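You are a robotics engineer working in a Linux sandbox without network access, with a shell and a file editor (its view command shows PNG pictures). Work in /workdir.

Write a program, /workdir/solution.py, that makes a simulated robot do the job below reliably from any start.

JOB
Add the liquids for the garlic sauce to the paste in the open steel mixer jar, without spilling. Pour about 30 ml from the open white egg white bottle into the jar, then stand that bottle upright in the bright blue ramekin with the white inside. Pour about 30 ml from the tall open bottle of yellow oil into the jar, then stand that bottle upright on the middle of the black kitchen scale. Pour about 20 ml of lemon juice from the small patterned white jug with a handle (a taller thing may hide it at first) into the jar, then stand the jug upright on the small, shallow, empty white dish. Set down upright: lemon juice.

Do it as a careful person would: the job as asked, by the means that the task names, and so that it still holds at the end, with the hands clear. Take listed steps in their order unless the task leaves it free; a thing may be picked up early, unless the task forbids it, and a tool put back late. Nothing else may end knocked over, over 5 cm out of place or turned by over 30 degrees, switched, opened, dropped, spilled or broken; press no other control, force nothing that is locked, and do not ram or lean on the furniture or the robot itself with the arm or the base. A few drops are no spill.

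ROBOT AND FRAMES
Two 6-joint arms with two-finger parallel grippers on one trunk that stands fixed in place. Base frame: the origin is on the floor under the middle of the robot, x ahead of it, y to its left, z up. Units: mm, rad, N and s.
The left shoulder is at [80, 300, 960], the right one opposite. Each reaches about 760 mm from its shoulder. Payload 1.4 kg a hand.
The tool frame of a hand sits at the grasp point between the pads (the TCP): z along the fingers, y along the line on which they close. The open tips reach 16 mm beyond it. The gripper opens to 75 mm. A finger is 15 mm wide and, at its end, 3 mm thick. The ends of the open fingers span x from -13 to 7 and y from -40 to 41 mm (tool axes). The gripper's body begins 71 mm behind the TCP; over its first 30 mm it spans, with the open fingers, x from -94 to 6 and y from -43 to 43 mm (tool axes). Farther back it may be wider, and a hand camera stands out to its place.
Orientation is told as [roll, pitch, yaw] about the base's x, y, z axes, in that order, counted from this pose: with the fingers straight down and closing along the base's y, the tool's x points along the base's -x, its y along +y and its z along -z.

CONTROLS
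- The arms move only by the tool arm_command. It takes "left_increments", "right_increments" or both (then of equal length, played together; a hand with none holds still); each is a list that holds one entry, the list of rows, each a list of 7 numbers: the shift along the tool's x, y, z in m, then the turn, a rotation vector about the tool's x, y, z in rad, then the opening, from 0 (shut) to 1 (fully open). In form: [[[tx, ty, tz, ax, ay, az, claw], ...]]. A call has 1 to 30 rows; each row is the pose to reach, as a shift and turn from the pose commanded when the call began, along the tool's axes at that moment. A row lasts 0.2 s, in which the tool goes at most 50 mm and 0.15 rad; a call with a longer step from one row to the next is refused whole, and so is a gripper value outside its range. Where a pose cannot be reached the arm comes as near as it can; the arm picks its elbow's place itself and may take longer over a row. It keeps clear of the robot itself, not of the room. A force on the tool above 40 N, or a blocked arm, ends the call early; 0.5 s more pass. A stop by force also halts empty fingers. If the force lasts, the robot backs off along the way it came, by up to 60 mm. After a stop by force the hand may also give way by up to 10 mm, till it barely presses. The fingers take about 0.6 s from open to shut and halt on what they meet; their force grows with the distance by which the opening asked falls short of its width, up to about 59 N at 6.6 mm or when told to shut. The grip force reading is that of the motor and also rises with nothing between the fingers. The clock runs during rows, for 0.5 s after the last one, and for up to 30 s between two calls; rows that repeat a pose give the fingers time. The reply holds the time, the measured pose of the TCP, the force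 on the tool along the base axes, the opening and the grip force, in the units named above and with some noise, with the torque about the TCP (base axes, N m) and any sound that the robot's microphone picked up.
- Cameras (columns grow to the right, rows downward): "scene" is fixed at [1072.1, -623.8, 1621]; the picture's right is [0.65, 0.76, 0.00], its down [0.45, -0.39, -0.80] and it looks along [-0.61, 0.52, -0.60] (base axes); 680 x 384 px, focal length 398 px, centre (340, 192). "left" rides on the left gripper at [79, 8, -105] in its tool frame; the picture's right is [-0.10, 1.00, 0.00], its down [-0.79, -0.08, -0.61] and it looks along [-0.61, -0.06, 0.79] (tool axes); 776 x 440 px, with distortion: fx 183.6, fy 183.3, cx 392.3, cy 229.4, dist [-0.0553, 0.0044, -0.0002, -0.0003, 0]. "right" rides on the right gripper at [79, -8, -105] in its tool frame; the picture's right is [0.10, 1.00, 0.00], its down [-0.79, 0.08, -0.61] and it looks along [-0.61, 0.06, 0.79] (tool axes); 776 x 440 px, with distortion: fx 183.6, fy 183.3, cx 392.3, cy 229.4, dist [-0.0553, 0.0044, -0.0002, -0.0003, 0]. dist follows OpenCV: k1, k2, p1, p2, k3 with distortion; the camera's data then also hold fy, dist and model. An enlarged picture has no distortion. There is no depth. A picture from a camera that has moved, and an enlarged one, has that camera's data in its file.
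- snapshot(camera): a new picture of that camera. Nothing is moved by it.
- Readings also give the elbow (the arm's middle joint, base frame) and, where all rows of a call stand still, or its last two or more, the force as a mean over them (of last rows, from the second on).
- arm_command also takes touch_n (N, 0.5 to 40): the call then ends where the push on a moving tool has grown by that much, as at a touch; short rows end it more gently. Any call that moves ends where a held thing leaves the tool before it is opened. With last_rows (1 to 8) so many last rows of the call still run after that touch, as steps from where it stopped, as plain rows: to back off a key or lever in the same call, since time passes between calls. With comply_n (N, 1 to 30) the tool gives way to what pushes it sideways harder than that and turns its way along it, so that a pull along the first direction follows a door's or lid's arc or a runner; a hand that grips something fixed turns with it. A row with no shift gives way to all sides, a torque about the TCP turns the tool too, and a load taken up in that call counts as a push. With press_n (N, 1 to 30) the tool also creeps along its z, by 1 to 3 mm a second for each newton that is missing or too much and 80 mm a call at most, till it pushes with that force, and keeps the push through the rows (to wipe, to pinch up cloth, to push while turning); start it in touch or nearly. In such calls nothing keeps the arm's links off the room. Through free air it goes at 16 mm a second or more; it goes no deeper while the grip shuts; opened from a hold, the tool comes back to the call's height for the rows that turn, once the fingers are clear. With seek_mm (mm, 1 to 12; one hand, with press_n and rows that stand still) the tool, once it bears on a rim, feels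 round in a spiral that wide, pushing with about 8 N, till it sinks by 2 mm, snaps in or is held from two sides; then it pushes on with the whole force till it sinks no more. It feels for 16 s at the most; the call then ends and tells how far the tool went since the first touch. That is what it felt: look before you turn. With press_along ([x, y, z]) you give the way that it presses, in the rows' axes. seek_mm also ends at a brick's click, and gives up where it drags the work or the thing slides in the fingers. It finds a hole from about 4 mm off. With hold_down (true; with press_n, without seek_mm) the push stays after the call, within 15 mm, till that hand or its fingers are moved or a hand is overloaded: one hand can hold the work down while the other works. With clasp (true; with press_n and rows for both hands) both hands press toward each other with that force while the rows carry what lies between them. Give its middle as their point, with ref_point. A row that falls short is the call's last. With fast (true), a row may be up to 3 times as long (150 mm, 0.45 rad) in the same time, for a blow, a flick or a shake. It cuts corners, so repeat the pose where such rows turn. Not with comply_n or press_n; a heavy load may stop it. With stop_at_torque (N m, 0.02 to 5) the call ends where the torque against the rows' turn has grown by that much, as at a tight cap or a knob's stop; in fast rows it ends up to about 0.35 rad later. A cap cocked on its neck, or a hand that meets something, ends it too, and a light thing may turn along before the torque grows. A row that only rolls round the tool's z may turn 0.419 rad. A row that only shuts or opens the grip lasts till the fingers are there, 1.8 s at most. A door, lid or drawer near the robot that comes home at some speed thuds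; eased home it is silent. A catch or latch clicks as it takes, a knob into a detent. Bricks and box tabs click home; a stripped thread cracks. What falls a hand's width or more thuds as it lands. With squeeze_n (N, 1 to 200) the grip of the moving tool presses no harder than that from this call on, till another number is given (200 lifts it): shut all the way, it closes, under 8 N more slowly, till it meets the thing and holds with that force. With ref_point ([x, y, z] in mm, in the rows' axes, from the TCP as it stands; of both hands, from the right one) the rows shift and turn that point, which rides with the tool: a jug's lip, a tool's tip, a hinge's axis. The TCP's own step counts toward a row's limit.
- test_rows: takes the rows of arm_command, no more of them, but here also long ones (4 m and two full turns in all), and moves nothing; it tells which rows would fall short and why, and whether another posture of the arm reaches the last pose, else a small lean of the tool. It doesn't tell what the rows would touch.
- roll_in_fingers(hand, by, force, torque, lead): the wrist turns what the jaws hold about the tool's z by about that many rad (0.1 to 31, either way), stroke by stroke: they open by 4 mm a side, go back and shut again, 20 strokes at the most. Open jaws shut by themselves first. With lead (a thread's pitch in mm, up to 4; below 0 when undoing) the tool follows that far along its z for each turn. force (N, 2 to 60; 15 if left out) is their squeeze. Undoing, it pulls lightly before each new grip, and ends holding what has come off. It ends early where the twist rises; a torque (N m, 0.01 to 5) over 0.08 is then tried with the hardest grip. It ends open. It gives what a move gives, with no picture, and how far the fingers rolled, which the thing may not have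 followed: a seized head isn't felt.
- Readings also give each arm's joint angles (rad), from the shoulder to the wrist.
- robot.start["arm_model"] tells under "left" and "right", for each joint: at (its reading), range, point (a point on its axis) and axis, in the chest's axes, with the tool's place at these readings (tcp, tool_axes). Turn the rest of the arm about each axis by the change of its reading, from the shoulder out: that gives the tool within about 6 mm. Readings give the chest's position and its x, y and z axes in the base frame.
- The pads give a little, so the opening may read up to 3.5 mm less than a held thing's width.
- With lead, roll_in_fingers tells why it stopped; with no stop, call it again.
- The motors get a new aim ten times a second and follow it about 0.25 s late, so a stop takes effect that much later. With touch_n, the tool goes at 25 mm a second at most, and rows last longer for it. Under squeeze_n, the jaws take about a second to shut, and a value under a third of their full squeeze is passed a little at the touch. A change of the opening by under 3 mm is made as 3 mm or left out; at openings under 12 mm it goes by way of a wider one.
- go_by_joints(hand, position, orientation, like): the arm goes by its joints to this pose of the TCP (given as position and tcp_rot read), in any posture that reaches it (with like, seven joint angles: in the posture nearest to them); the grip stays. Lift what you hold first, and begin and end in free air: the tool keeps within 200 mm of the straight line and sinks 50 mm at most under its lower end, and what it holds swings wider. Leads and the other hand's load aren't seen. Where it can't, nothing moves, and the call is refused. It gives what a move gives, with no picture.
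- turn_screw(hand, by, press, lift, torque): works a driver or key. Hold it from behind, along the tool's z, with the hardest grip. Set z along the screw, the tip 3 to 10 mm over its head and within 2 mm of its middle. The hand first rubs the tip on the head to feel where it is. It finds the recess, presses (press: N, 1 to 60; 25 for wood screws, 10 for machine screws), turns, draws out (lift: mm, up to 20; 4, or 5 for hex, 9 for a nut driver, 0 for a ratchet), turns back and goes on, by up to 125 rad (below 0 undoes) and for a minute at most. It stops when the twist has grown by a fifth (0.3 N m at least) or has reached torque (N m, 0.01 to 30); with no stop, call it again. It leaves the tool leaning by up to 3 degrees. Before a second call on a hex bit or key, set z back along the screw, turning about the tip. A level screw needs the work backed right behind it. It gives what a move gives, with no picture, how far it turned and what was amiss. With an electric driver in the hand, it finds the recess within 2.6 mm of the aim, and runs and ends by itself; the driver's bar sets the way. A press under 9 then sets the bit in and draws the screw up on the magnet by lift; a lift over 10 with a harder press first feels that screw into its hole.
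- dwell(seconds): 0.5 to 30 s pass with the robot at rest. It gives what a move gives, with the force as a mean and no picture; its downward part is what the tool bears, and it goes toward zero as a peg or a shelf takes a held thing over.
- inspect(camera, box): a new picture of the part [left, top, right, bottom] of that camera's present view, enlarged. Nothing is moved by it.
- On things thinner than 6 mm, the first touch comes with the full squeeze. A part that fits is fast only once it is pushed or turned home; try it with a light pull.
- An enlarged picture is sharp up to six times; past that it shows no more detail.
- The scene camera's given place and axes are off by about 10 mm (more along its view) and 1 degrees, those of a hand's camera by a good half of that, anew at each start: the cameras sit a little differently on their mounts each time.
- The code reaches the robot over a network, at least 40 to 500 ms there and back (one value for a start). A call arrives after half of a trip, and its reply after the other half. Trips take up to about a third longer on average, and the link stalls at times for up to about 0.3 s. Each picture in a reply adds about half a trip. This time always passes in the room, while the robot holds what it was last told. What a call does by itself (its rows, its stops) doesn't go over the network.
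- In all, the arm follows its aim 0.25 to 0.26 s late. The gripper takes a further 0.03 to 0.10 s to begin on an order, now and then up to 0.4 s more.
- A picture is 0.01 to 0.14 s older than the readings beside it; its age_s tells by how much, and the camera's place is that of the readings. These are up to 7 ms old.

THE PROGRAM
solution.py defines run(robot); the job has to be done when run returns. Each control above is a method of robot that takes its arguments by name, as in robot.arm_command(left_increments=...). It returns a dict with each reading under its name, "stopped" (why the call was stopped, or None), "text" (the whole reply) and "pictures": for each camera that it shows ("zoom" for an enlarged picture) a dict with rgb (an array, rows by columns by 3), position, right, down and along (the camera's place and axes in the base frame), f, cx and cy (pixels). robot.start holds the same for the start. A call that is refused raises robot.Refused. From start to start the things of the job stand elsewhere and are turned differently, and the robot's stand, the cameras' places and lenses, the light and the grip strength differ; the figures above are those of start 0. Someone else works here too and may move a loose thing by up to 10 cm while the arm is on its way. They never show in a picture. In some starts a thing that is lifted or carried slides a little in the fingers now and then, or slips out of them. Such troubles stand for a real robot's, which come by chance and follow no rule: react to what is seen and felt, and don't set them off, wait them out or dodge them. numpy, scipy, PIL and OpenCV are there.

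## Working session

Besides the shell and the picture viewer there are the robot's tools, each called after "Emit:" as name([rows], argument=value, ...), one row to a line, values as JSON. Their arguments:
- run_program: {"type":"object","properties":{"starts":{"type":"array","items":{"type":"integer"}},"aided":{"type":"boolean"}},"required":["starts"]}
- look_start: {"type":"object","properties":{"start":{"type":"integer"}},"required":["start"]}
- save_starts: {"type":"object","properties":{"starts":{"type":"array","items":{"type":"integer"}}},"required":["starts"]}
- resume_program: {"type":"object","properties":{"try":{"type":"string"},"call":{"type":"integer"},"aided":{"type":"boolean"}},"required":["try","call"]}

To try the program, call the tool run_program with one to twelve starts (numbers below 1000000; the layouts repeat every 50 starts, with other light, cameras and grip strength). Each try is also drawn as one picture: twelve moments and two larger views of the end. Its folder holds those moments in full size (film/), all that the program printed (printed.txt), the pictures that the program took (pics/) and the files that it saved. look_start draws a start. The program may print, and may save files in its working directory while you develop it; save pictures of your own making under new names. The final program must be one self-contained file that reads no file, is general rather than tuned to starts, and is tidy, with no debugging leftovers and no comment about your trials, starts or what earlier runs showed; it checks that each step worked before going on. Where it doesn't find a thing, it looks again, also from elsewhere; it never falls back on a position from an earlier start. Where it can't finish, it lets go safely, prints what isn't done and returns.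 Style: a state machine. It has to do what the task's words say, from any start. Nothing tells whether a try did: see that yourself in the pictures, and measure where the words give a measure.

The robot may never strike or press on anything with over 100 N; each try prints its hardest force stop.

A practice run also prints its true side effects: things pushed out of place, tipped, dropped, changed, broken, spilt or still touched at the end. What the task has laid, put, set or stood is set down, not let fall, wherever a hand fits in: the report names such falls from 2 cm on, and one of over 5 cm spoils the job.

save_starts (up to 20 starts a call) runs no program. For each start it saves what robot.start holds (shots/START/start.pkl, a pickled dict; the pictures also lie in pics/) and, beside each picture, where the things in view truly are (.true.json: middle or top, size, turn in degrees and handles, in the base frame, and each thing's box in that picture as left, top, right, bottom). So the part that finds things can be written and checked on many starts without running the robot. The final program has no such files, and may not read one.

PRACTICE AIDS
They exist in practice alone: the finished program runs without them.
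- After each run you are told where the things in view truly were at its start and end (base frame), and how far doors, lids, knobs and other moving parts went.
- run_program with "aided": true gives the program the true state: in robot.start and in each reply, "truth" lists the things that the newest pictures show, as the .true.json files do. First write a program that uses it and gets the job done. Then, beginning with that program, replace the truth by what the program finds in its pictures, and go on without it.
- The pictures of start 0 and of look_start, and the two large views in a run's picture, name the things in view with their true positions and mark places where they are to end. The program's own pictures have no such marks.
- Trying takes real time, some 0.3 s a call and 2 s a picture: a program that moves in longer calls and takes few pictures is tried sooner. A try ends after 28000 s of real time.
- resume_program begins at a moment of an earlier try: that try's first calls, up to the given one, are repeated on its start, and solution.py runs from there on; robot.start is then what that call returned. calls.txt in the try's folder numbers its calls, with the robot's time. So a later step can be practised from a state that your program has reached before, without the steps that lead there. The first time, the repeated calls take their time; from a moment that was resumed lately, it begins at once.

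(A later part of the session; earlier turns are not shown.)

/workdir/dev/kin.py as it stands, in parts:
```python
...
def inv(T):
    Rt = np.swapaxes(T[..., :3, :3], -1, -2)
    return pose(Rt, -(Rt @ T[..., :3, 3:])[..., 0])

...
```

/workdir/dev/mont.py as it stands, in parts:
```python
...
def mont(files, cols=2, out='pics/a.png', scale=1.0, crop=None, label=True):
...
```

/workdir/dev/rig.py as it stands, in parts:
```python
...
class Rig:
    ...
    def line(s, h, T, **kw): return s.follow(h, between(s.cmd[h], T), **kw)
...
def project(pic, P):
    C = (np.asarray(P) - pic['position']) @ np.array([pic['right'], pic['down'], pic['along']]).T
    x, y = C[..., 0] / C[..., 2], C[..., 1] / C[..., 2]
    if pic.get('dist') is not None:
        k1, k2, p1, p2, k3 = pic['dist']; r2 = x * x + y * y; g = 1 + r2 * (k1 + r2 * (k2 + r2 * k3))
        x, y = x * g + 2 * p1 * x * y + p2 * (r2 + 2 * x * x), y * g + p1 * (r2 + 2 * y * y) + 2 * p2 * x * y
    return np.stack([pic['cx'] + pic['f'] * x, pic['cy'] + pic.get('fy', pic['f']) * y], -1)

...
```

View /workdir/pics/a.png

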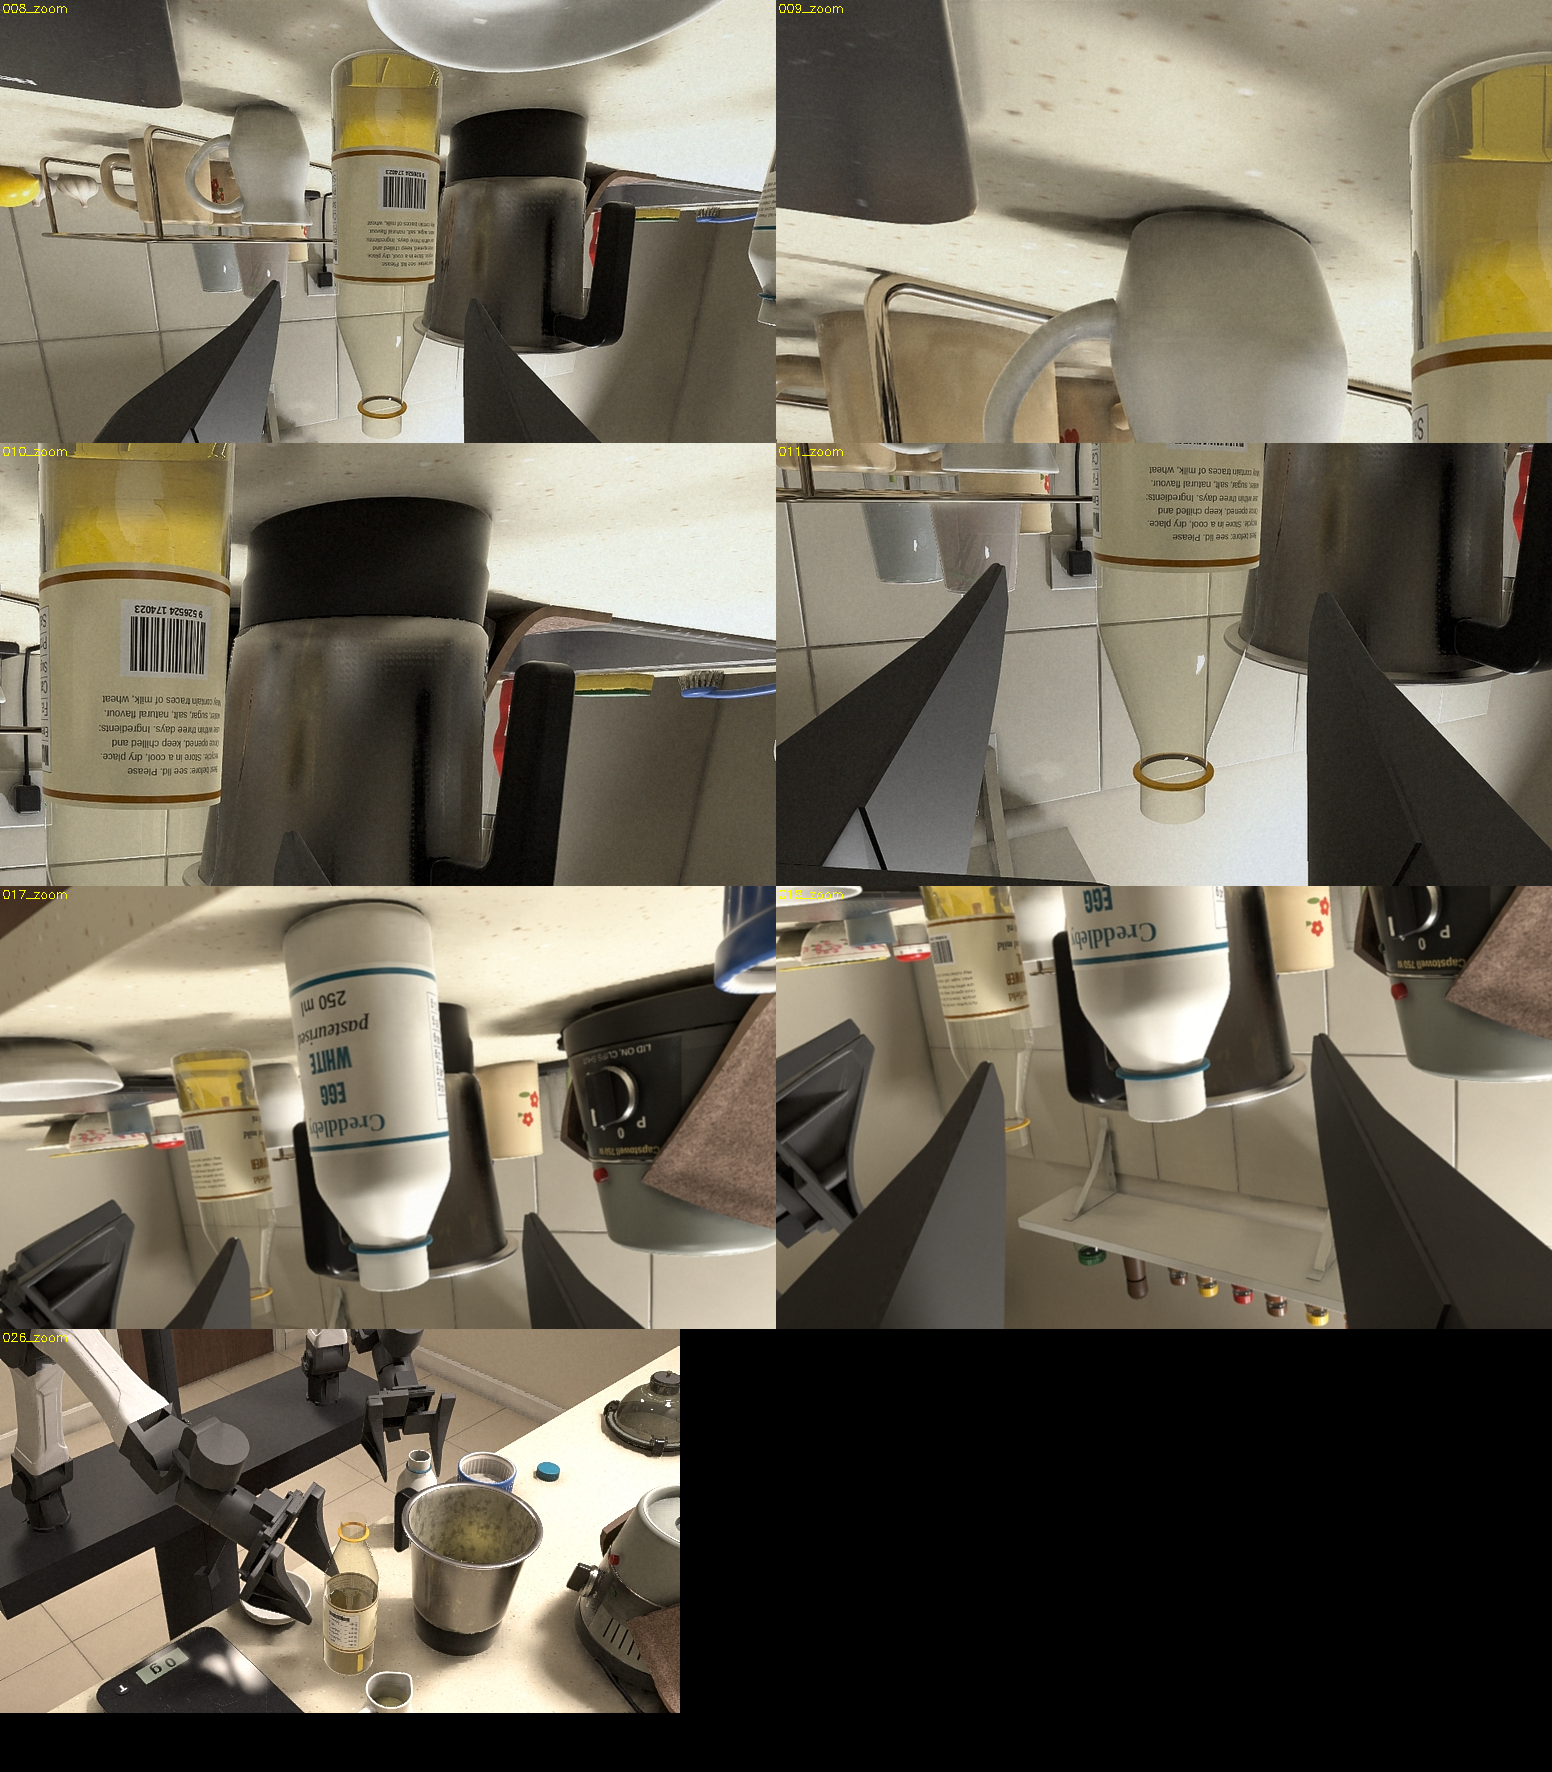

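```bash
cd /workdir
cat runs/014_start0/pics/004_zoom.json; echo; cat runs/014_start0/pics/003_left.json; echo; python3 - <<'E'
import pickle
log=pickle.load(open('runs/014_start0/log.pkl','rb'))
for e in log[:8]: print(e['tag'], list(e['r'].keys()), list(e['r'].get('pictures',{}).keys()))
print(log[3]['r']['pictures'])
s=pickle.load(open('shots/0/start.pkl','rb')); print(s.keys()); print({k:v for k,v in s['pictures']['left'].items() if k!='rgb'})
E
```

```text
{"position": [234.6, 329.4, 1176.8], "right": [0.2427, 0.9681, 0.0625], "down": [0.2089, -0.1152, 0.9711], "along": [0.9474, -0.2226, -0.2302], "f": 321.3, "cx": 392.2, "cy": 467.7, "age_s": 0.115}
{"position": [234.6, 329.5, 1176.8], "right": [0.2428, 0.9681, 0.0625], "down": [0.209, -0.1151, 0.9711], "along": [0.9473, -0.2227, -0.2303], "f": 183.6, "cx": 392.3, "cy": 229.4, "fy": 183.3, "dist": [-0.0553, 0.0044, -0.0002, -0.0003, 0], "model": "radial", "age_s": 0.119}
move ['stopped', 't', 'left_position', 'left_tcp_rot', 'left_ft_force', 'left_torque', 'left_gripper_width', 'left_finger_force', 'left_joint angles', 'left_elbow', 'right_position', 'right_tcp_rot', 'right_ft_force', 'right_torque', 'right_gripper_width', 'right_finger_force', 'right_joint angles', 'right_elbow', "left joints allow a turn about the tool's z of", "right joints allow a turn about the tool's z of", 'chest position', 'chest axes', 'truth', 'pictures'] []
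move ['stopped', 't', 'left_position', 'left_tcp_rot', 'left_ft_force', 'left_torque', 'left_gripper_width', 'left_finger_force', 'left_joint angles', 'left_elbow', 'right_position', 'right_tcp_rot', 'right_ft_force', 'right_torque', 'right_gripper_width', 'right_finger_force', 'right_joint angles', 'right_elbow', "left joints allow a turn about the tool's z of", "right joints allow a turn about the tool's z of", 'chest position', 'chest axes', 'truth', 'pictures'] []
snap ['stopped', 'taken', 'truth', 'pictures'] ['left']
zoom ['stopped', '1.75 times; it has an f, cx and cy of its own', 'truth', 'pictures'] ['zoom']
snap ['stopped', 'taken', 'truth', 'pictures'] ['right']
zoom ['stopped', '1.75 times; it has an f, cx and cy of its own', 'truth', 'pictures'] ['zoom']
snap ['stopped', 'taken', 'truth', 'pictures'] ['scene']
zoom ['stopped', '3.05 times; it has an f, cx and cy of its own', 'truth', 'pictures'] ['zoom']
{'zoom': {'position': array([ 234.6,  329.4, 1176.8]), 'right': array([0.2427, 0.9681, 0.0625]), 'down': array([ 0.2089, -0.1152,  0.9711]), 'along': array([ 0.9474, -0.2226, -0.2302]), 'f': 321.3, 'cx': 392.2, 'cy': 467.7, 'age_s': 0.115}}
dict_keys(['stopped', 'text', 't', 'left_position', 'left_tcp_rot', 'left_ft_force', 'left_torque', 'left_gripper_width', 'left_finger_force', 'left_joint angles', 'left_elbow', 'right_position', 'right_tcp_rot', 'right_ft_force', 'right_torque', 'right_gripper_width', 'right_finger_force', 'right_joint angles', 'right_elbow', 'chest position', 'chest axes', 'pictures', 'arm_model'])
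{'position': array([226.9, 307.6, 990.1]), 'right': array([0.1047, 0.9945, 0.0077]), 'down': array([ 0.7867, -0.0876,  0.611 ]), 'along': array([ 0.6084, -0.058 , -0.7915]), 'f': 183.6, 'cx': 392.3, 'cy': 229.4, 'fy': 183.3, 'dist': array([-0.0553,  0.0044, -0.0002, -0.0003,  0.    ]), 'model': 'radial', 'age_s': 0.108}
```

```bash
cd /workdir; cat > dev/data.py <<'E'
import glob, pickle, json, cv2, numpy as np
def load_run(run):
    """list of dicts: pic (with rgb), cam, q (of that hand), truth at the time"""
    log=pickle.load(open(run+'/log.pkl','rb'))
    files=[f for f in sorted(glob.glob(run+'/pics/*.png')) if not f.split('/')[-1].startswith('000')]
    out=[]; last={}; truth={}; k=0
    for e in log:
        r=e['r']; last.update(r)
        for t in r.get('truth') or []: truth[t['name']]=t
        for c,p in (r.get('pictures') or {}).items():
            p=dict(p); p['rgb']=cv2.imread(files[k])[...,::-1].copy(); f=files[k]; k+=1
            cam=c
            if c=='zoom':
                cam='scene'
                for h in ('left','right'):
                    if h+'_position' in last and np.linalg.norm(p['position']-np.array(last[h+'_position']))<150: cam=h
            out.append(dict(pic=p,cam=cam,zoom=c=='zoom',file=f,q=None if cam=='scene' else np.delete(last[cam+'_joint angles'],2),truth=dict(truth),last=dict(last)))
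    for o in out: o['all']=truth
    return out
def load_shot(n):
    s=pickle.load(open(f'/workdir/shots/{n}/start.pkl','rb')); truth={}
    for c in ('scene','left','right'):
        for t in json.load(open(f'/workdir/shots/{n}/pics/000_{c}.true.json'))['things']: truth[t['name']]=t
    return s,truth
E
cat > dev/t_manh.py <<'E'
from rig import *; from data import *; import time
def rays(pic,uv):
    xy=(uv-[pic['cx'],pic['cy']])/[pic['f'],pic.get('fy',pic['f'])]
    if pic.get('dist') is not None:
        k1,k2,p1,p2,k3=pic['dist']; d=xy.copy()
        for _ in range(25):
            x,y=xy[...,0],xy[...,1]; r2=x*x+y*y; g=1+r2*(k1+r2*(k2+r2*k3))
            xy=(d-np.stack([2*p1*x*y+p2*(r2+2*x*x),p1*(r2+2*y*y)+2*p2*x*y],-1))/g[...,None]
    v=np.concatenate([xy,np.ones(xy.shape[:-1]+(1,))],-1)
    return v/np.linalg.norm(v,axis=-1,keepdims=True)
def manh(pic,hand):
    g=cv2.cvtColor(pic['rgb'],cv2.COLOR_RGB2GRAY)
    g=(np.sqrt(g/255.)*255).astype(np.uint8)
    L=cv2.createLineSegmentDetector(cv2.LSD_REFINE_STD,0.8,0.6,1.0).detect(g)[0].reshape(-1,2,2).astype(float)
    ln=np.linalg.norm(L[:,0]-L[:,1],axis=1); keep=ln>12
    if hand:
        m=L.mean(1); keep&=~((m[:,1]>200)&(np.abs(m[:,0]-pic['cx'])<np.minimum(165,60+(m[:,1]-200)*1.2)))
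    L,ln=L[keep],ln[keep]
    v=rays(pic,L); n=np.cross(v[:,0],v[:,1]); n/=np.linalg.norm(n,axis=1,keepdims=True)
    mid=v.sum(1); mid/=np.linalg.norm(mid,axis=1,keepdims=True)
    R=np.array([pic['right'],pic['down'],pic['along']]).T; u,_,w=np.linalg.svd(R); R=u@w
    N=n@R.T; M=mid@R.T
    lever=np.sqrt(np.maximum(1-M**2,0.02))
    sig=(0.004+0.35/ln)[:,None]*lever
    grid=np.radians(np.arange(-8,8.1,1.)); G=np.stack(np.meshgrid(grid,grid,grid),-1).reshape(-1,3)
    RR=Rot.from_rotvec(G).as_matrix()
    E=np.einsum('gij,nj->gni',RR.astype(np.float32),N.astype(np.float32))
    sc=(np.exp(-0.5*(E**2/(sig**2+0.008**2)).min(2))*ln).sum(1)
    Q=RR[np.argmax(sc)]
    for it in range(12):
        A=N@Q.T; s=np.sqrt(sig**2+(0.008*0.6**it)**2); k=np.abs(A/s).argmin(1); i=np.arange(len(k))
        r=A[i,k]/s[i,k]; J=np.cross(A,np.eye(3)[k])/s[i,k][:,None]; w=np.exp(-0.5*r*r/1.5**2)
        H=(J*w[:,None]).T@J+np.eye(3)/0.1**2; d=-np.linalg.solve(H,J.T@(w*r)); Q=Rot.from_rotvec(d).as_matrix()@Q
    return Q,np.degrees(np.sqrt(np.diag(np.linalg.inv(H)))),L,k,w,R
if __name__=='__main__':
  for s in (0,6,9,13,19,22):
    D_=load_run(f'runs/014_start{s}'); ims=[]
    for cam in ('scene','left','right'):
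      for o in D_:
        if o['cam']==cam and (cam=='scene' or not o['zoom']):
            t=time.time(); Q,sd,L,k,w,R=manh(o['pic'],cam!='scene')
            print(s,cam,np.degrees(Rot.from_matrix(Q).as_rotvec()).round(2),sd.round(2),len(L),round(w.sum()),round(time.time()-t,2))
            im=o['pic']['rgb'][...,::-1].copy()
            for l,kk,ww in zip(L,k,w):
                if ww>.3: cv2.line(im,tuple(l[0].astype(int)),tuple(l[1].astype(int)),[(0,0,255),(0,255,0),(255,0,0)][kk],2)
            ims.append(im)
    if s==6:
        from mont import mont; mont([ims[i] for i in (0,2,4,6,7,10,11,14)],2)
E
PYTHONPATH=dev python3 dev/t_manh.py
```

```text
Traceback (most recent call last):
  File "/workdir/dev/t_manh.py", line 1, in <module>
    from rig import *; from data import *; import time
    ^^^^^^^^^^^^^^^^^
  File "/workdir/dev/rig.py", line 2, in <module>
    import pickle, cv2
ModuleNotFoundError: No module named 'cv2'
```

View /workdir/pics/a.png

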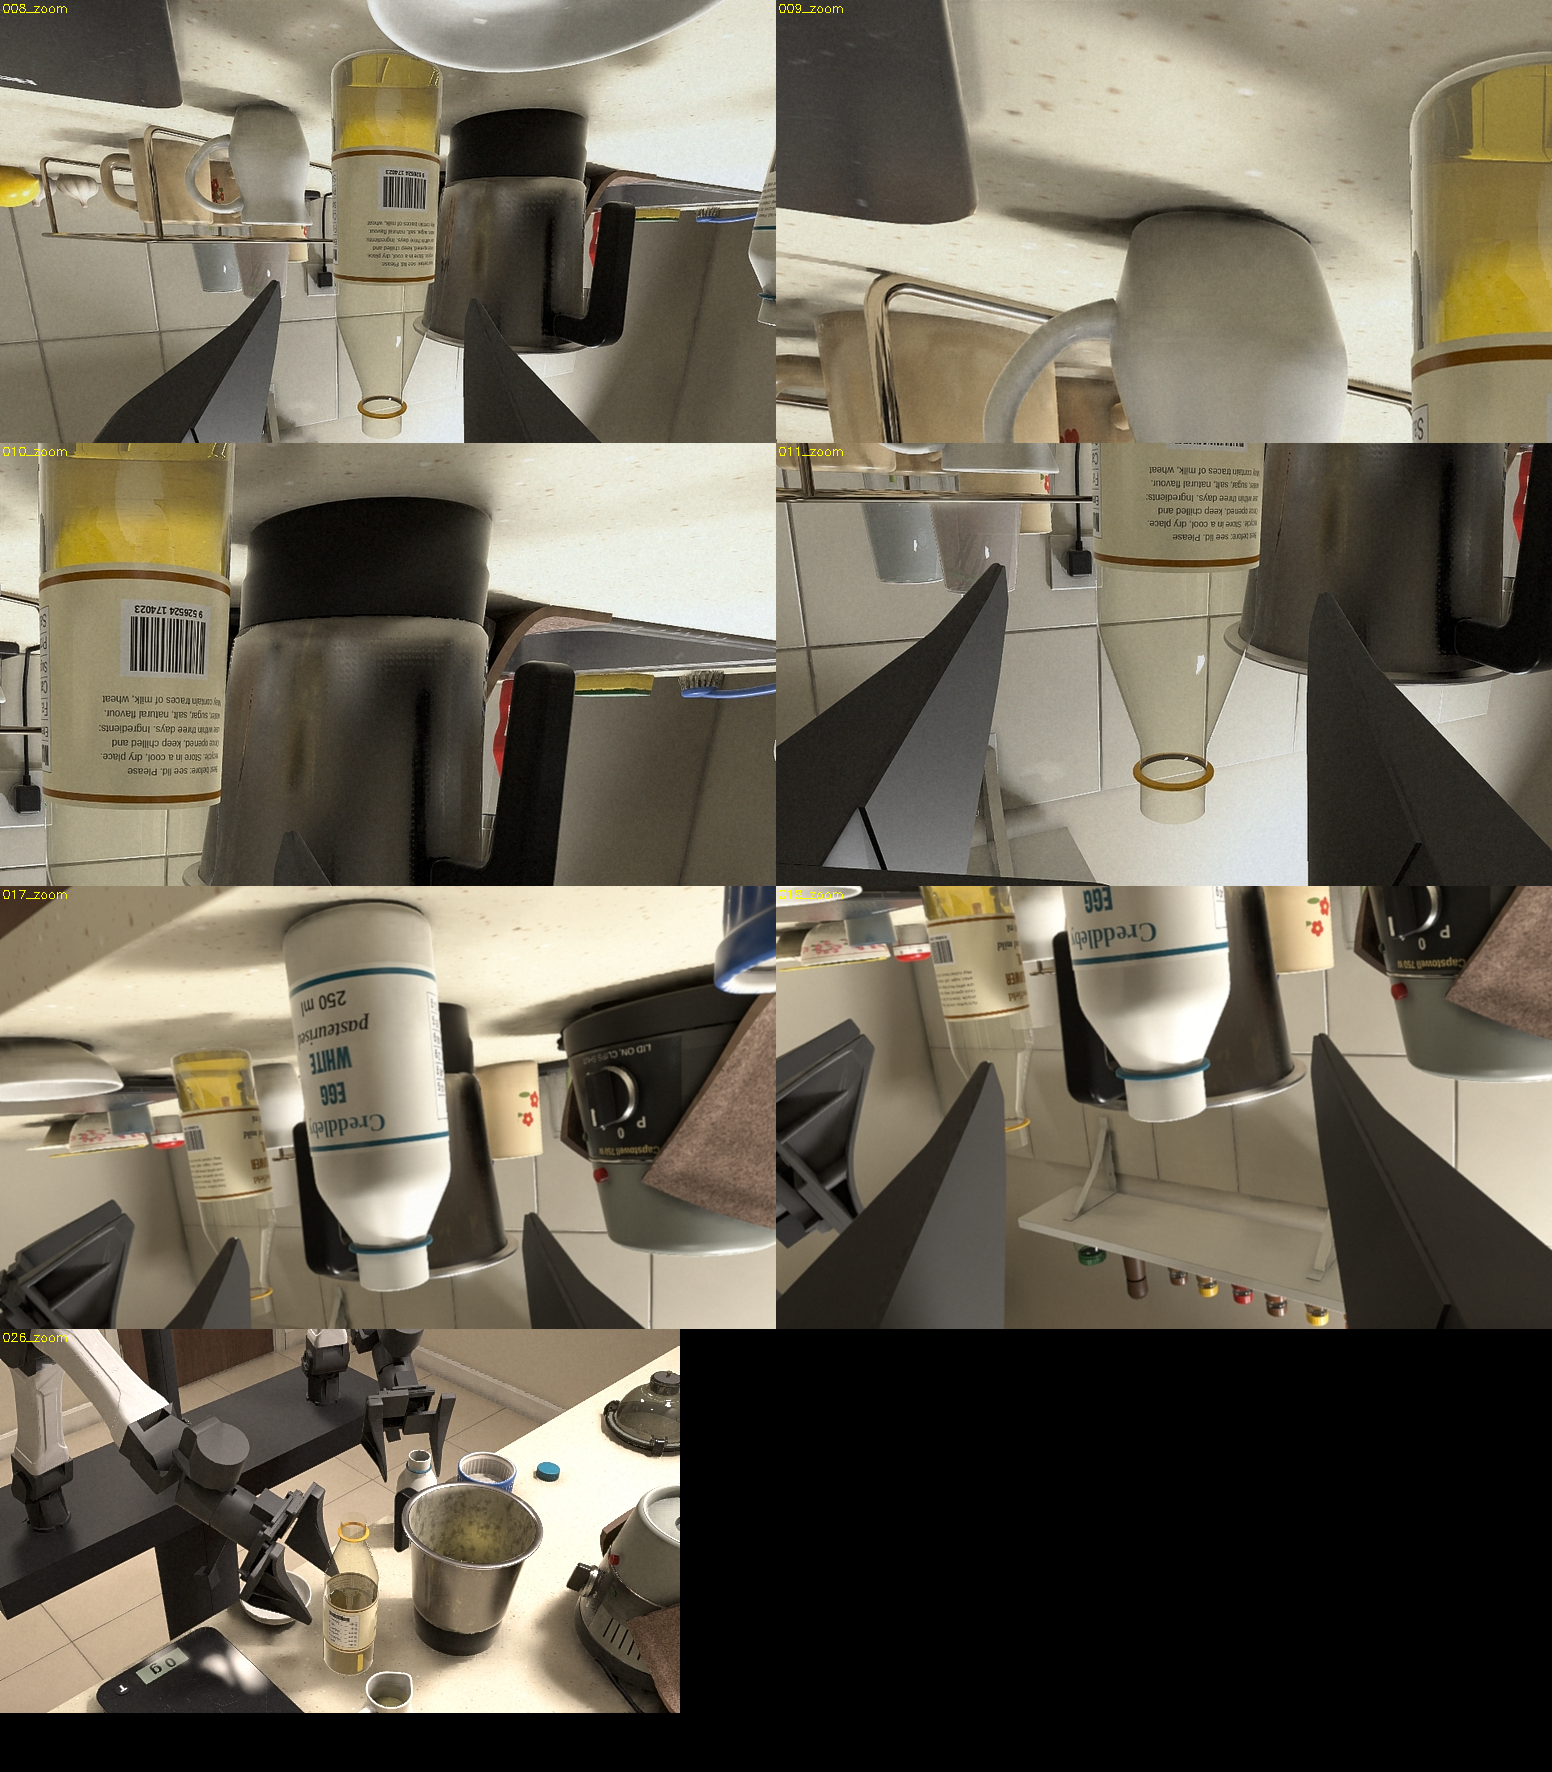

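```bash
cd /workdir; python3 dev/t_manh.py 2>&1 | head -130
```

```text
0 scene [-1.14  0.39  0.65] [0.11 0.15 0.09] 398 130 0.3
0 scene [-1.34  0.21  0.81] [0.18 0.15 0.18] 369 88 0.2
0 scene [-1.18  0.06  0.62] [0.13 0.15 0.13] 387 104 0.21
0 scene [-1.18  0.03  0.67] [0.13 0.21 0.12] 343 94 0.2
0 left [ 2.04 -1.41  1.43] [0.11 0.12 0.11] 221 76 0.13
0 left [ 2.09 -0.17  1.26] [0.09 0.11 0.07] 285 108 0.15
0 left [ 0.71 -1.78  2.55] [0.1  0.12 0.09] 330 96 0.17
0 left [-0.22 -1.35  1.37] [0.12 0.12 0.08] 228 94 0.12
0 left [ 0.86 -0.37  2.33] [0.13 0.08 0.09] 235 92 0.12
0 left [ 0.79 -2.21  1.54] [0.1  0.13 0.09] 256 96 0.14
0 left [ 1.43 -0.19  2.27] [0.07 0.12 0.08] 270 85 0.14
0 right [ 2.12  3.48 -2.36] [0.11 0.11 0.1 ] 263 118 0.13
0 right [ 4.47  3.7  -2.03] [0.09 0.12 0.1 ] 299 123 0.16
0 right [ 2.41  4.28 -1.42] [0.09 0.13 0.1 ] 377 126 0.19
0 right [ 1.85  4.52 -0.53] [0.09 0.13 0.08] 279 130 0.14
0 right [ 3.58  4.77 -1.12] [0.12 0.16 0.1 ] 272 115 0.14
0 right [ 0.13  2.52 -1.63] [0.11 0.11 0.09] 330 154 0.16
0 right [ 4.72  3.97 -1.87] [0.08 0.11 0.12] 267 123 0.13
6 scene [-0.17 -0.98  1.33] [0.12 0.1  0.08] 498 179 0.24
6 scene [-0.94 -0.77  1.1 ] [0.39 0.17 0.11] 340 54 0.16
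6 scene [-0.72 -0.81  1.24] [0.46 0.16 0.12] 446 69 0.2
6 scene [-0.58 -0.91  1.4 ] [0.56 0.16 0.11] 399 66 0.18
6 left [ 1.77 -0.24 -2.08] [0.12 0.1  0.08] 333 118 0.16
6 left [ 1.17 -1.28 -1.39] [0.09 0.1  0.07] 318 111 0.15
6 left [ 2.74 -0.73 -0.7 ] [0.08 0.13 0.07] 374 116 0.17
6 left [ 2.86 -0.88 -1.15] [0.13 0.16 0.1 ] 216 82 0.11
6 left [ 2.5   0.05 -0.64] [0.13 0.11 0.09] 259 104 0.12
6 left [ 3.25  0.49 -1.51] [0.1  0.12 0.08] 280 107 0.13
6 left [ 1.49 -0.9  -1.06] [0.08 0.12 0.1 ] 312 94 0.14
6 right [ 2.16  0.24 -0.7 ] [0.15 0.11 0.1 ] 294 101 0.13
6 right [ 2.11 -0.04 -0.94] [0.09 0.13 0.08] 312 109 0.14
6 right [1.89 1.07 0.34] [0.09 0.15 0.1 ] 376 114 0.16
6 right [ 1.66 -0.03  0.44] [0.13 0.08 0.09] 242 88 0.11
6 right [2.36 1.04 1.62] [0.12 0.1  0.1 ] 239 89 0.11
6 right [ 1.81  0.67 -0.52] [0.09 0.1  0.09] 321 125 0.14
6 right [ 2.15  0.12 -0.16] [0.08 0.11 0.09] 318 130 0.14
9 scene [-0.49 -0.93  0.07] [0.1  0.1  0.07] 468 174 0.21
9 scene [-0.11 -1.26 -0.11] [0.4  0.12 0.09] 410 92 0.17
9 scene [-0.48 -1.23 -0.19] [0.32 0.13 0.14] 453 74 0.19
9 scene [-0.52 -1.07  0.01] [0.22 0.12 0.13] 380 70 0.16
9 left [ 0.39 -5.58 -2.44] [0.12 0.1  0.1 ] 344 107 0.14
9 left [ 2.52 -6.13 -1.88] [0.09 0.11 0.07] 317 123 0.13
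9 left [ 1.3  -5.86 -1.87] [0.08 0.16 0.06] 353 92 0.15
9 left [ 1.24 -4.87 -2.2 ] [0.15 0.15 0.09] 262 91 0.11
9 left [ 2.95 -5.24 -1.1 ] [0.13 0.09 0.11] 271 89 0.11
9 left [-0.95 -3.1  -2.62] [0.1  0.08 0.09] 349 120 0.15
9 left [ 3.   -5.77 -1.77] [0.08 0.11 0.08] 316 109 0.13
9 right [-5.02  0.7   6.08] [0.12 0.12 0.07] 333 110 0.14
9 right [-4.28 -1.34  5.08] [0.09 0.15 0.06] 378 120 0.16
9 right [-7.37 -0.81  2.4 ] [0.1  0.15 0.07] 367 105 0.15
9 right [-7.99  0.14  1.62] [0.14 0.19 0.1 ] 273 88 0.12
9 right [-6.73 -0.06  2.08] [0.14 0.11 0.1 ] 235 78 0.1
9 right [-7.88  1.76  4.29] [0.1  0.11 0.08] 342 122 0.15
9 right [-5.62 -1.72  3.14] [0.08 0.12 0.08] 347 129 0.15
13 scene [-0.34  0.53  0.61] [0.12 0.11 0.08] 449 142 0.25
13 scene [-0.02  0.83  0.47] [0.28 0.13 0.08] 332 78 0.2
13 scene [-3.88  0.64  0.9 ] [0.57 0.13 0.1 ] 376 75 0.23
13 scene [-7.57  0.09  1.  ] [0.57 0.14 0.1 ] 266 60 0.16
13 left [-2.5  -0.09  0.66] [0.12 0.12 0.12] 223 75 0.15
13 left [-2.74 -0.45  0.75] [0.1  0.11 0.09] 265 87 0.17
13 left [-2.08  0.32 -0.6 ] [0.11 0.13 0.1 ] 324 100 0.21
13 left [-1.91  0.87 -1.01] [0.12 0.12 0.09] 235 84 0.16
13 left [-1.92 -0.11 -0.48] [0.11 0.12 0.09] 201 84 0.13
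13 left [-1.93  0.29  0.12] [0.12 0.09 0.09] 244 87 0.16
13 left [-2.75 -0.06  0.18] [0.08 0.13 0.09] 260 85 0.16
13 right [-2.63  1.56  0.7 ] [0.12 0.11 0.09] 277 128 0.18
13 right [-0.79  1.61  0.67] [0.09 0.12 0.08] 299 128 0.19
13 right [-2.48  1.2  -0.93] [0.1  0.14 0.1 ] 381 130 0.23
13 right [-2.94  0.78 -0.58] [0.07 0.11 0.08] 262 120 0.16
13 right [-1.69  2.16 -1.07] [0.12 0.12 0.1 ] 237 96 0.15
13 right [-4.57  0.63  0.16] [0.11 0.11 0.08] 305 128 0.19
13 right [-0.68  1.26 -0.36] [0.08 0.12 0.1 ] 301 126 0.19
19 scene [0.28 0.11 0.51] [0.15 0.12 0.09] 367 157 0.23
19 scene [-2.04  1.07  0.  ] [0.6  0.16 0.12] 374 73 0.24
19 scene [0.36 0.35 0.65] [0.59 0.16 0.14] 417 62 0.26
19 scene [-0.15  0.37  0.61] [0.59 0.17 0.13] 334 46 0.21
19 left [ 2.74 -0.84 -0.64] [0.13 0.11 0.1 ] 309 94 0.19
19 left [ 2.29 -0.72 -0.54] [0.09 0.11 0.09] 297 103 0.18
19 left [ 2.8  -1.2   1.85] [0.12 0.14 0.09] 356 91 0.22
19 left [ 2.59 -0.9   0.17] [0.14 0.15 0.09] 249 80 0.16
19 left [ 2.23 -0.4   1.3 ] [0.14 0.12 0.11] 249 89 0.16
19 left [ 2.98 -1.25 -0.03] [0.1  0.11 0.09] 303 102 0.19
19 left [ 2.3  -0.92  0.79] [0.11 0.13 0.13] 299 85 0.18
19 right [-0.03  3.3  -1.29] [0.18 0.13 0.1 ] 269 98 0.17
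19 right [ 1.94  3.55 -1.08] [0.1  0.14 0.08] 321 114 0.2
19 right [-0.01  3.2  -1.48] [0.11 0.15 0.09] 366 110 0.22
19 right [-0.65  3.28 -1.34] [0.13 0.12 0.09] 245 95 0.16
19 right [ 1.38  3.9  -1.22] [0.13 0.09 0.09] 201 97 0.13
19 right [-2.05  2.24 -1.46] [0.1  0.11 0.08] 308 106 0.19
19 right [ 1.99  3.51 -1.45] [0.09 0.13 0.11] 296 115 0.18
22 scene [ 0.41  0.04 -1.47] [0.14 0.16 0.11] 449 104 0.27
22 scene [ 0.59  0.21 -1.51] [0.21 0.17 0.14] 338 58 0.21
22 scene [ 0.45 -0.08 -1.41] [0.23 0.13 0.15] 376 68 0.22
22 scene [ 1.3   0.04 -1.91] [0.29 0.13 0.17] 363 77 0.22
22 left [ 3.74  0.48 -0.26] [0.12 0.11 0.08] 325 106 0.2
22 left [ 2.58  1.27 -0.27] [0.08 0.11 0.06] 304 110 0.19
22 left [ 2.85 -0.12  1.89] [0.1  0.13 0.07] 371 108 0.22
22 left [2.97 0.08 1.8 ] [0.13 0.14 0.09] 263 85 0.17
22 left [2.26 0.81 1.94] [0.13 0.11 0.1 ] 269 98 0.17
22 left [ 4.7  -0.88  0.6 ] [0.1  0.09 0.09] 301 109 0.18
22 left [2.28 0.87 1.28] [0.07 0.13 0.07] 300 99 0.18
22 right [2.31 0.87 0.54] [0.15 0.11 0.1 ] 306 113 0.18
22 right [ 3.65 -0.61  0.22] [0.09 0.13 0.08] 335 122 0.2
22 right [1.13 1.2  1.4 ] [0.08 0.13 0.09] 381 111 0.22
22 right [0.7  0.82 2.07] [0.13 0.07 0.09] 245 99 0.15
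22 right [1.39 1.35 1.79] [0.13 0.08 0.09] 206 88 0.13
22 right [0.82 1.87 1.15] [0.08 0.07 0.07] 311 127 0.19
22 right [ 2.99 -0.29  1.1 ] [0.08 0.11 0.11] 308 121 0.18
```

```bash
cd /workdir; sed -i 's/np.arange(-8,8.1,1.)/np.arange(-11,11.1,1.1)/' dev/t_manh.py; cat > dev/t_fit.py <<'E'
from t_manh import *
from scipy.optimize import least_squares
import pickle
allv={}
for s in (0,6,9,13,19,22):
    D_=load_run(f'runs/014_start{s}')
    for cam in ('left','right'):
        V=[]
        for o in D_:
            if o['cam']==cam and not o['zoom']:
                Q,sd,L,k,w,R=manh(o['pic'],True)
                V.append((o['q'],R,Q@R,o['last']))
        allv[s,cam]=V
pickle.dump(allv,open('dev/manh.pkl','wb'))
for (s,cam),V in allv.items():
    q=np.array([v[0] for v in V]); T=fk(cam,q); M=[t[:3,:3].T@v[1] for t,v in zip(T,V)]
    def res(x):
        dq=np.array([x[0],0,0,x[1],x[2],x[3]]); T=fk(cam,q+dq); dM=Rot.from_rotvec([x[4],x[5],0]).as_matrix()
        return np.concatenate([np.degrees(Rot.from_matrix(t[:3,:3]@dM@m@v[2].T).as_rotvec()) for t,m,v in zip(T,M,V)])
    r=least_squares(res,np.zeros(6)); print(s,cam,np.degrees(r.x).round(2),'rms',np.sqrt(np.mean(r.fun**2)).round(2))
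    if s in(0,9): print(r.fun.reshape(-1,3).T.round(2))
E
python3 dev/t_fit.py
```

```text
0 left [ 0.46 -0.85  2.43  0.24 -0.52 -0.54] rms 0.15
[[ 0.05  0.01 -0.16  0.1  -0.02 -0.03  0.11]
 [ 0.07  0.01  0.34 -0.1   0.1  -0.11 -0.31]
 [ 0.14  0.03 -0.16  0.11  0.18 -0.03 -0.27]]
0 right [-0.22  3.96 -0.28  2.95  0.23 -0.54] rms 0.18
[[-0.05 -0.09 -0.03  0.08 -0.35  0.37 -0.09]
 [ 0.23  0.13  0.09 -0.21  0.02  0.14 -0.  ]
 [-0.21 -0.16  0.1   0.17 -0.22  0.01  0.32]]
6 left [-0.48  0.69 -0.62 -3.12 -0.49 -0.27] rms 0.23
6 right [-0.63  0.02 -2.21  1.54  0.6   0.51] rms 0.15
9 left [-1.16 -4.26 -2.16 -2.97  0.05 -0.61] rms 0.13
[[ 0.01 -0.02  0.02 -0.19  0.16 -0.18  0.21]
 [ 0.28 -0.02  0.13  0.15  0.03 -0.12 -0.23]
 [-0.07 -0.03  0.   -0.01  0.08  0.08 -0.05]]
9 right [-0.04  1.85  0.32 -7.92  0.   -0.05] rms 0.21
[[ 0.03 -0.18  0.16  0.05 -0.44  0.31 -0.08]
 [ 0.24 -0.01  0.06 -0.34 -0.09  0.24  0.36]
 [-0.1  -0.15  0.14  0.31 -0.29  0.05  0.04]]
13 left [-0.77  0.13 -1.8   1.49  0.15 -0.34] rms 0.17
13 right [ 0.27  2.47  1.62 -1.95  0.37 -0.51] rms 0.27
19 left [-0.05  0.08  1.5  -2.23 -0.4  -0.6 ] rms 0.23
19 right [-0.21  3.47  0.83  0.8   0.18 -0.09] rms 0.18
22 left [ 0.7   1.13  3.19 -1.88 -0.27 -0.4 ] rms 0.28
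22 right [-1.19  1.49 -3.44  0.08  0.52 -0.31] rms 0.19
```

```bash
cd /workdir; python3 dev/mont.py 003_start0 1-7 2 1
```

```text
(no output)
```

View /workdir/pics/a.png

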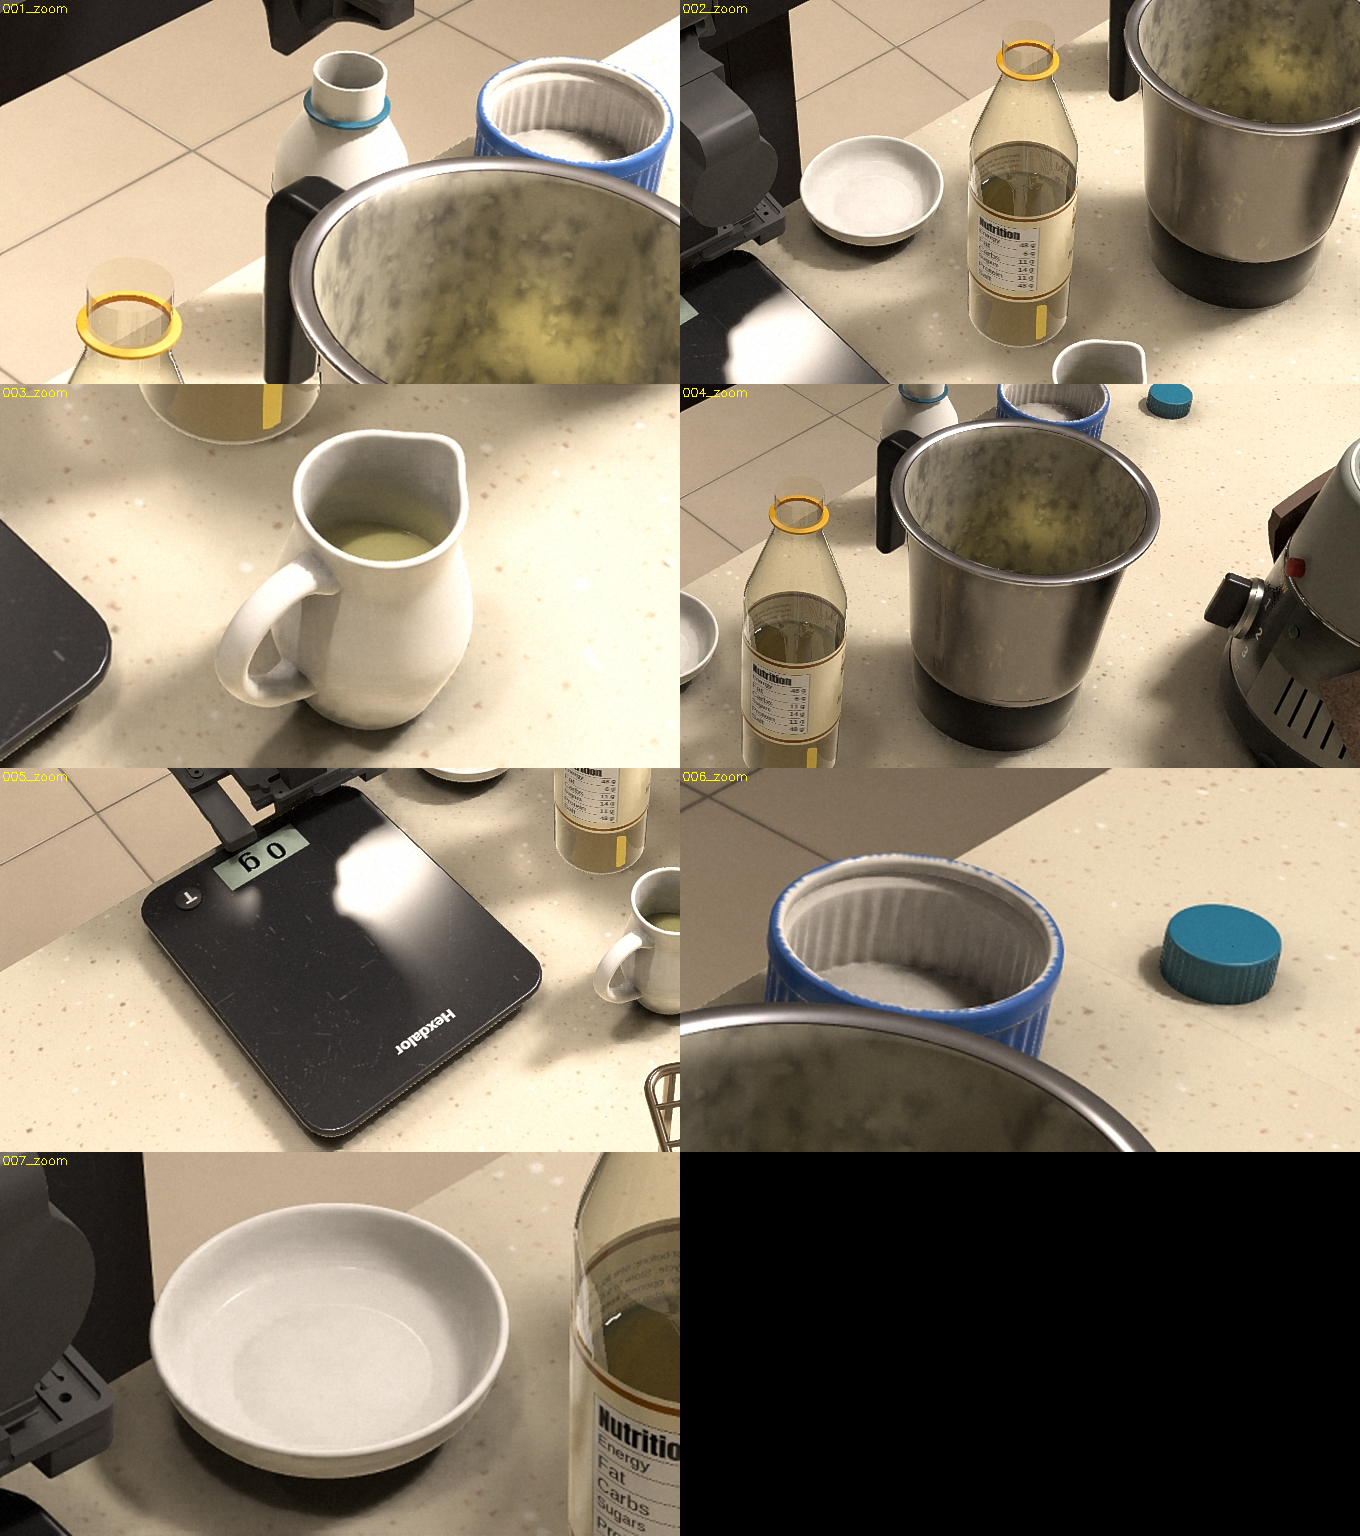

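```bash
cd /workdir; cat > dev/t_rect.py <<'E'
from t_manh import *
from mont import mont
def corrected(o,wide):
    Q=manh(wide['pic'],True)[0]; p=dict(o['pic'])
    for k in('right','down','along'): p[k]=Q@p[k]
    h=o['cam']; c=np.array(o['last'][h+'_position'])
    p['position']=c+Q@(p['position']-c)
    return p
def rect(p,c,W,H,s=5,z0=-15):
    d=np.array([c[0],c[1],0])-p['position']*[1,1,0]; d/=np.linalg.norm(d); e=np.cross(d,Z)
    a,b=np.meshgrid(np.arange(-W,W,1/s),np.arange(H,z0,-1/s))
    uv=project(p,np.array([c[0],c[1],900])+a[...,None]*e+b[...,None]*Z).astype(np.float32)
    im=cv2.remap(p['rgb'][...,::-1].copy(),uv[...,0],uv[...,1],cv2.INTER_CUBIC)
    im=(255*(im/255.)**0.8).astype(np.uint8)
    for x in range(-W//10*10+10,W,10):
        for z in range(z0//10*10+10,H,10): cv2.circle(im,(int((x+W)*s),int((H-z)*s)),1,(0,0,255),-1)
        cv2.putText(im,str(x),(int((x+W)*s)-8,10),0,0.35,(255,0,0),1)
    for z in range(0,H,10): cv2.putText(im,str(z),(0,int((H-z)*s)+4),0,0.35,(255,0,0),1)
    print('cam height',p['position'][2]-900,'dist',np.hypot(*(p['position'][:2]-c[:2])))
    return im
if __name__=='__main__':
    D_=load_run('runs/005_start0'); print([(o['file'][-13:],o['cam']) for o in D_])
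    P=corrected(D_[1],D_[0]); L=corrected(D_[6],D_[5])
    ims=[rect(P,np.array([620,-162]),45,235,4),rect(L,np.array([506,76]),45,155,6),rect(P,np.array([730,-225]),70,100,6),rect(P,np.array([670,-20]),115,190,4)]
    H=max(i.shape[0] for i in ims); cv2.imwrite('pics/a.png',np.hstack([np.pad(i,((0,H-i.shape[0]),(0,5),(0,0))) for i in ims[:3]]));cv2.imwrite('pics/b.png',ims[3])
E
python3 dev/t_rect.py
```

```text
[('007_right.png', 'right'), ('/008_zoom.png', 'right'), ('/009_zoom.png', 'right'), ('/010_zoom.png', 'right'), ('/011_zoom.png', 'right'), ('/016_left.png', 'left'), ('/017_zoom.png', 'left'), ('/018_zoom.png', 'left'), ('022_right.png', 'right'), ('/025_left.png', 'left'), ('/026_zoom.png', 'scene')]
cam height 105.91053942429824 dist 232.04249914559742
cam height 77.50275493308652 dist 226.9664178603416
cam height 105.91053942429824 dist 321.6660082962893
cam height 105.91053942429824 dist 354.6176794040061
```

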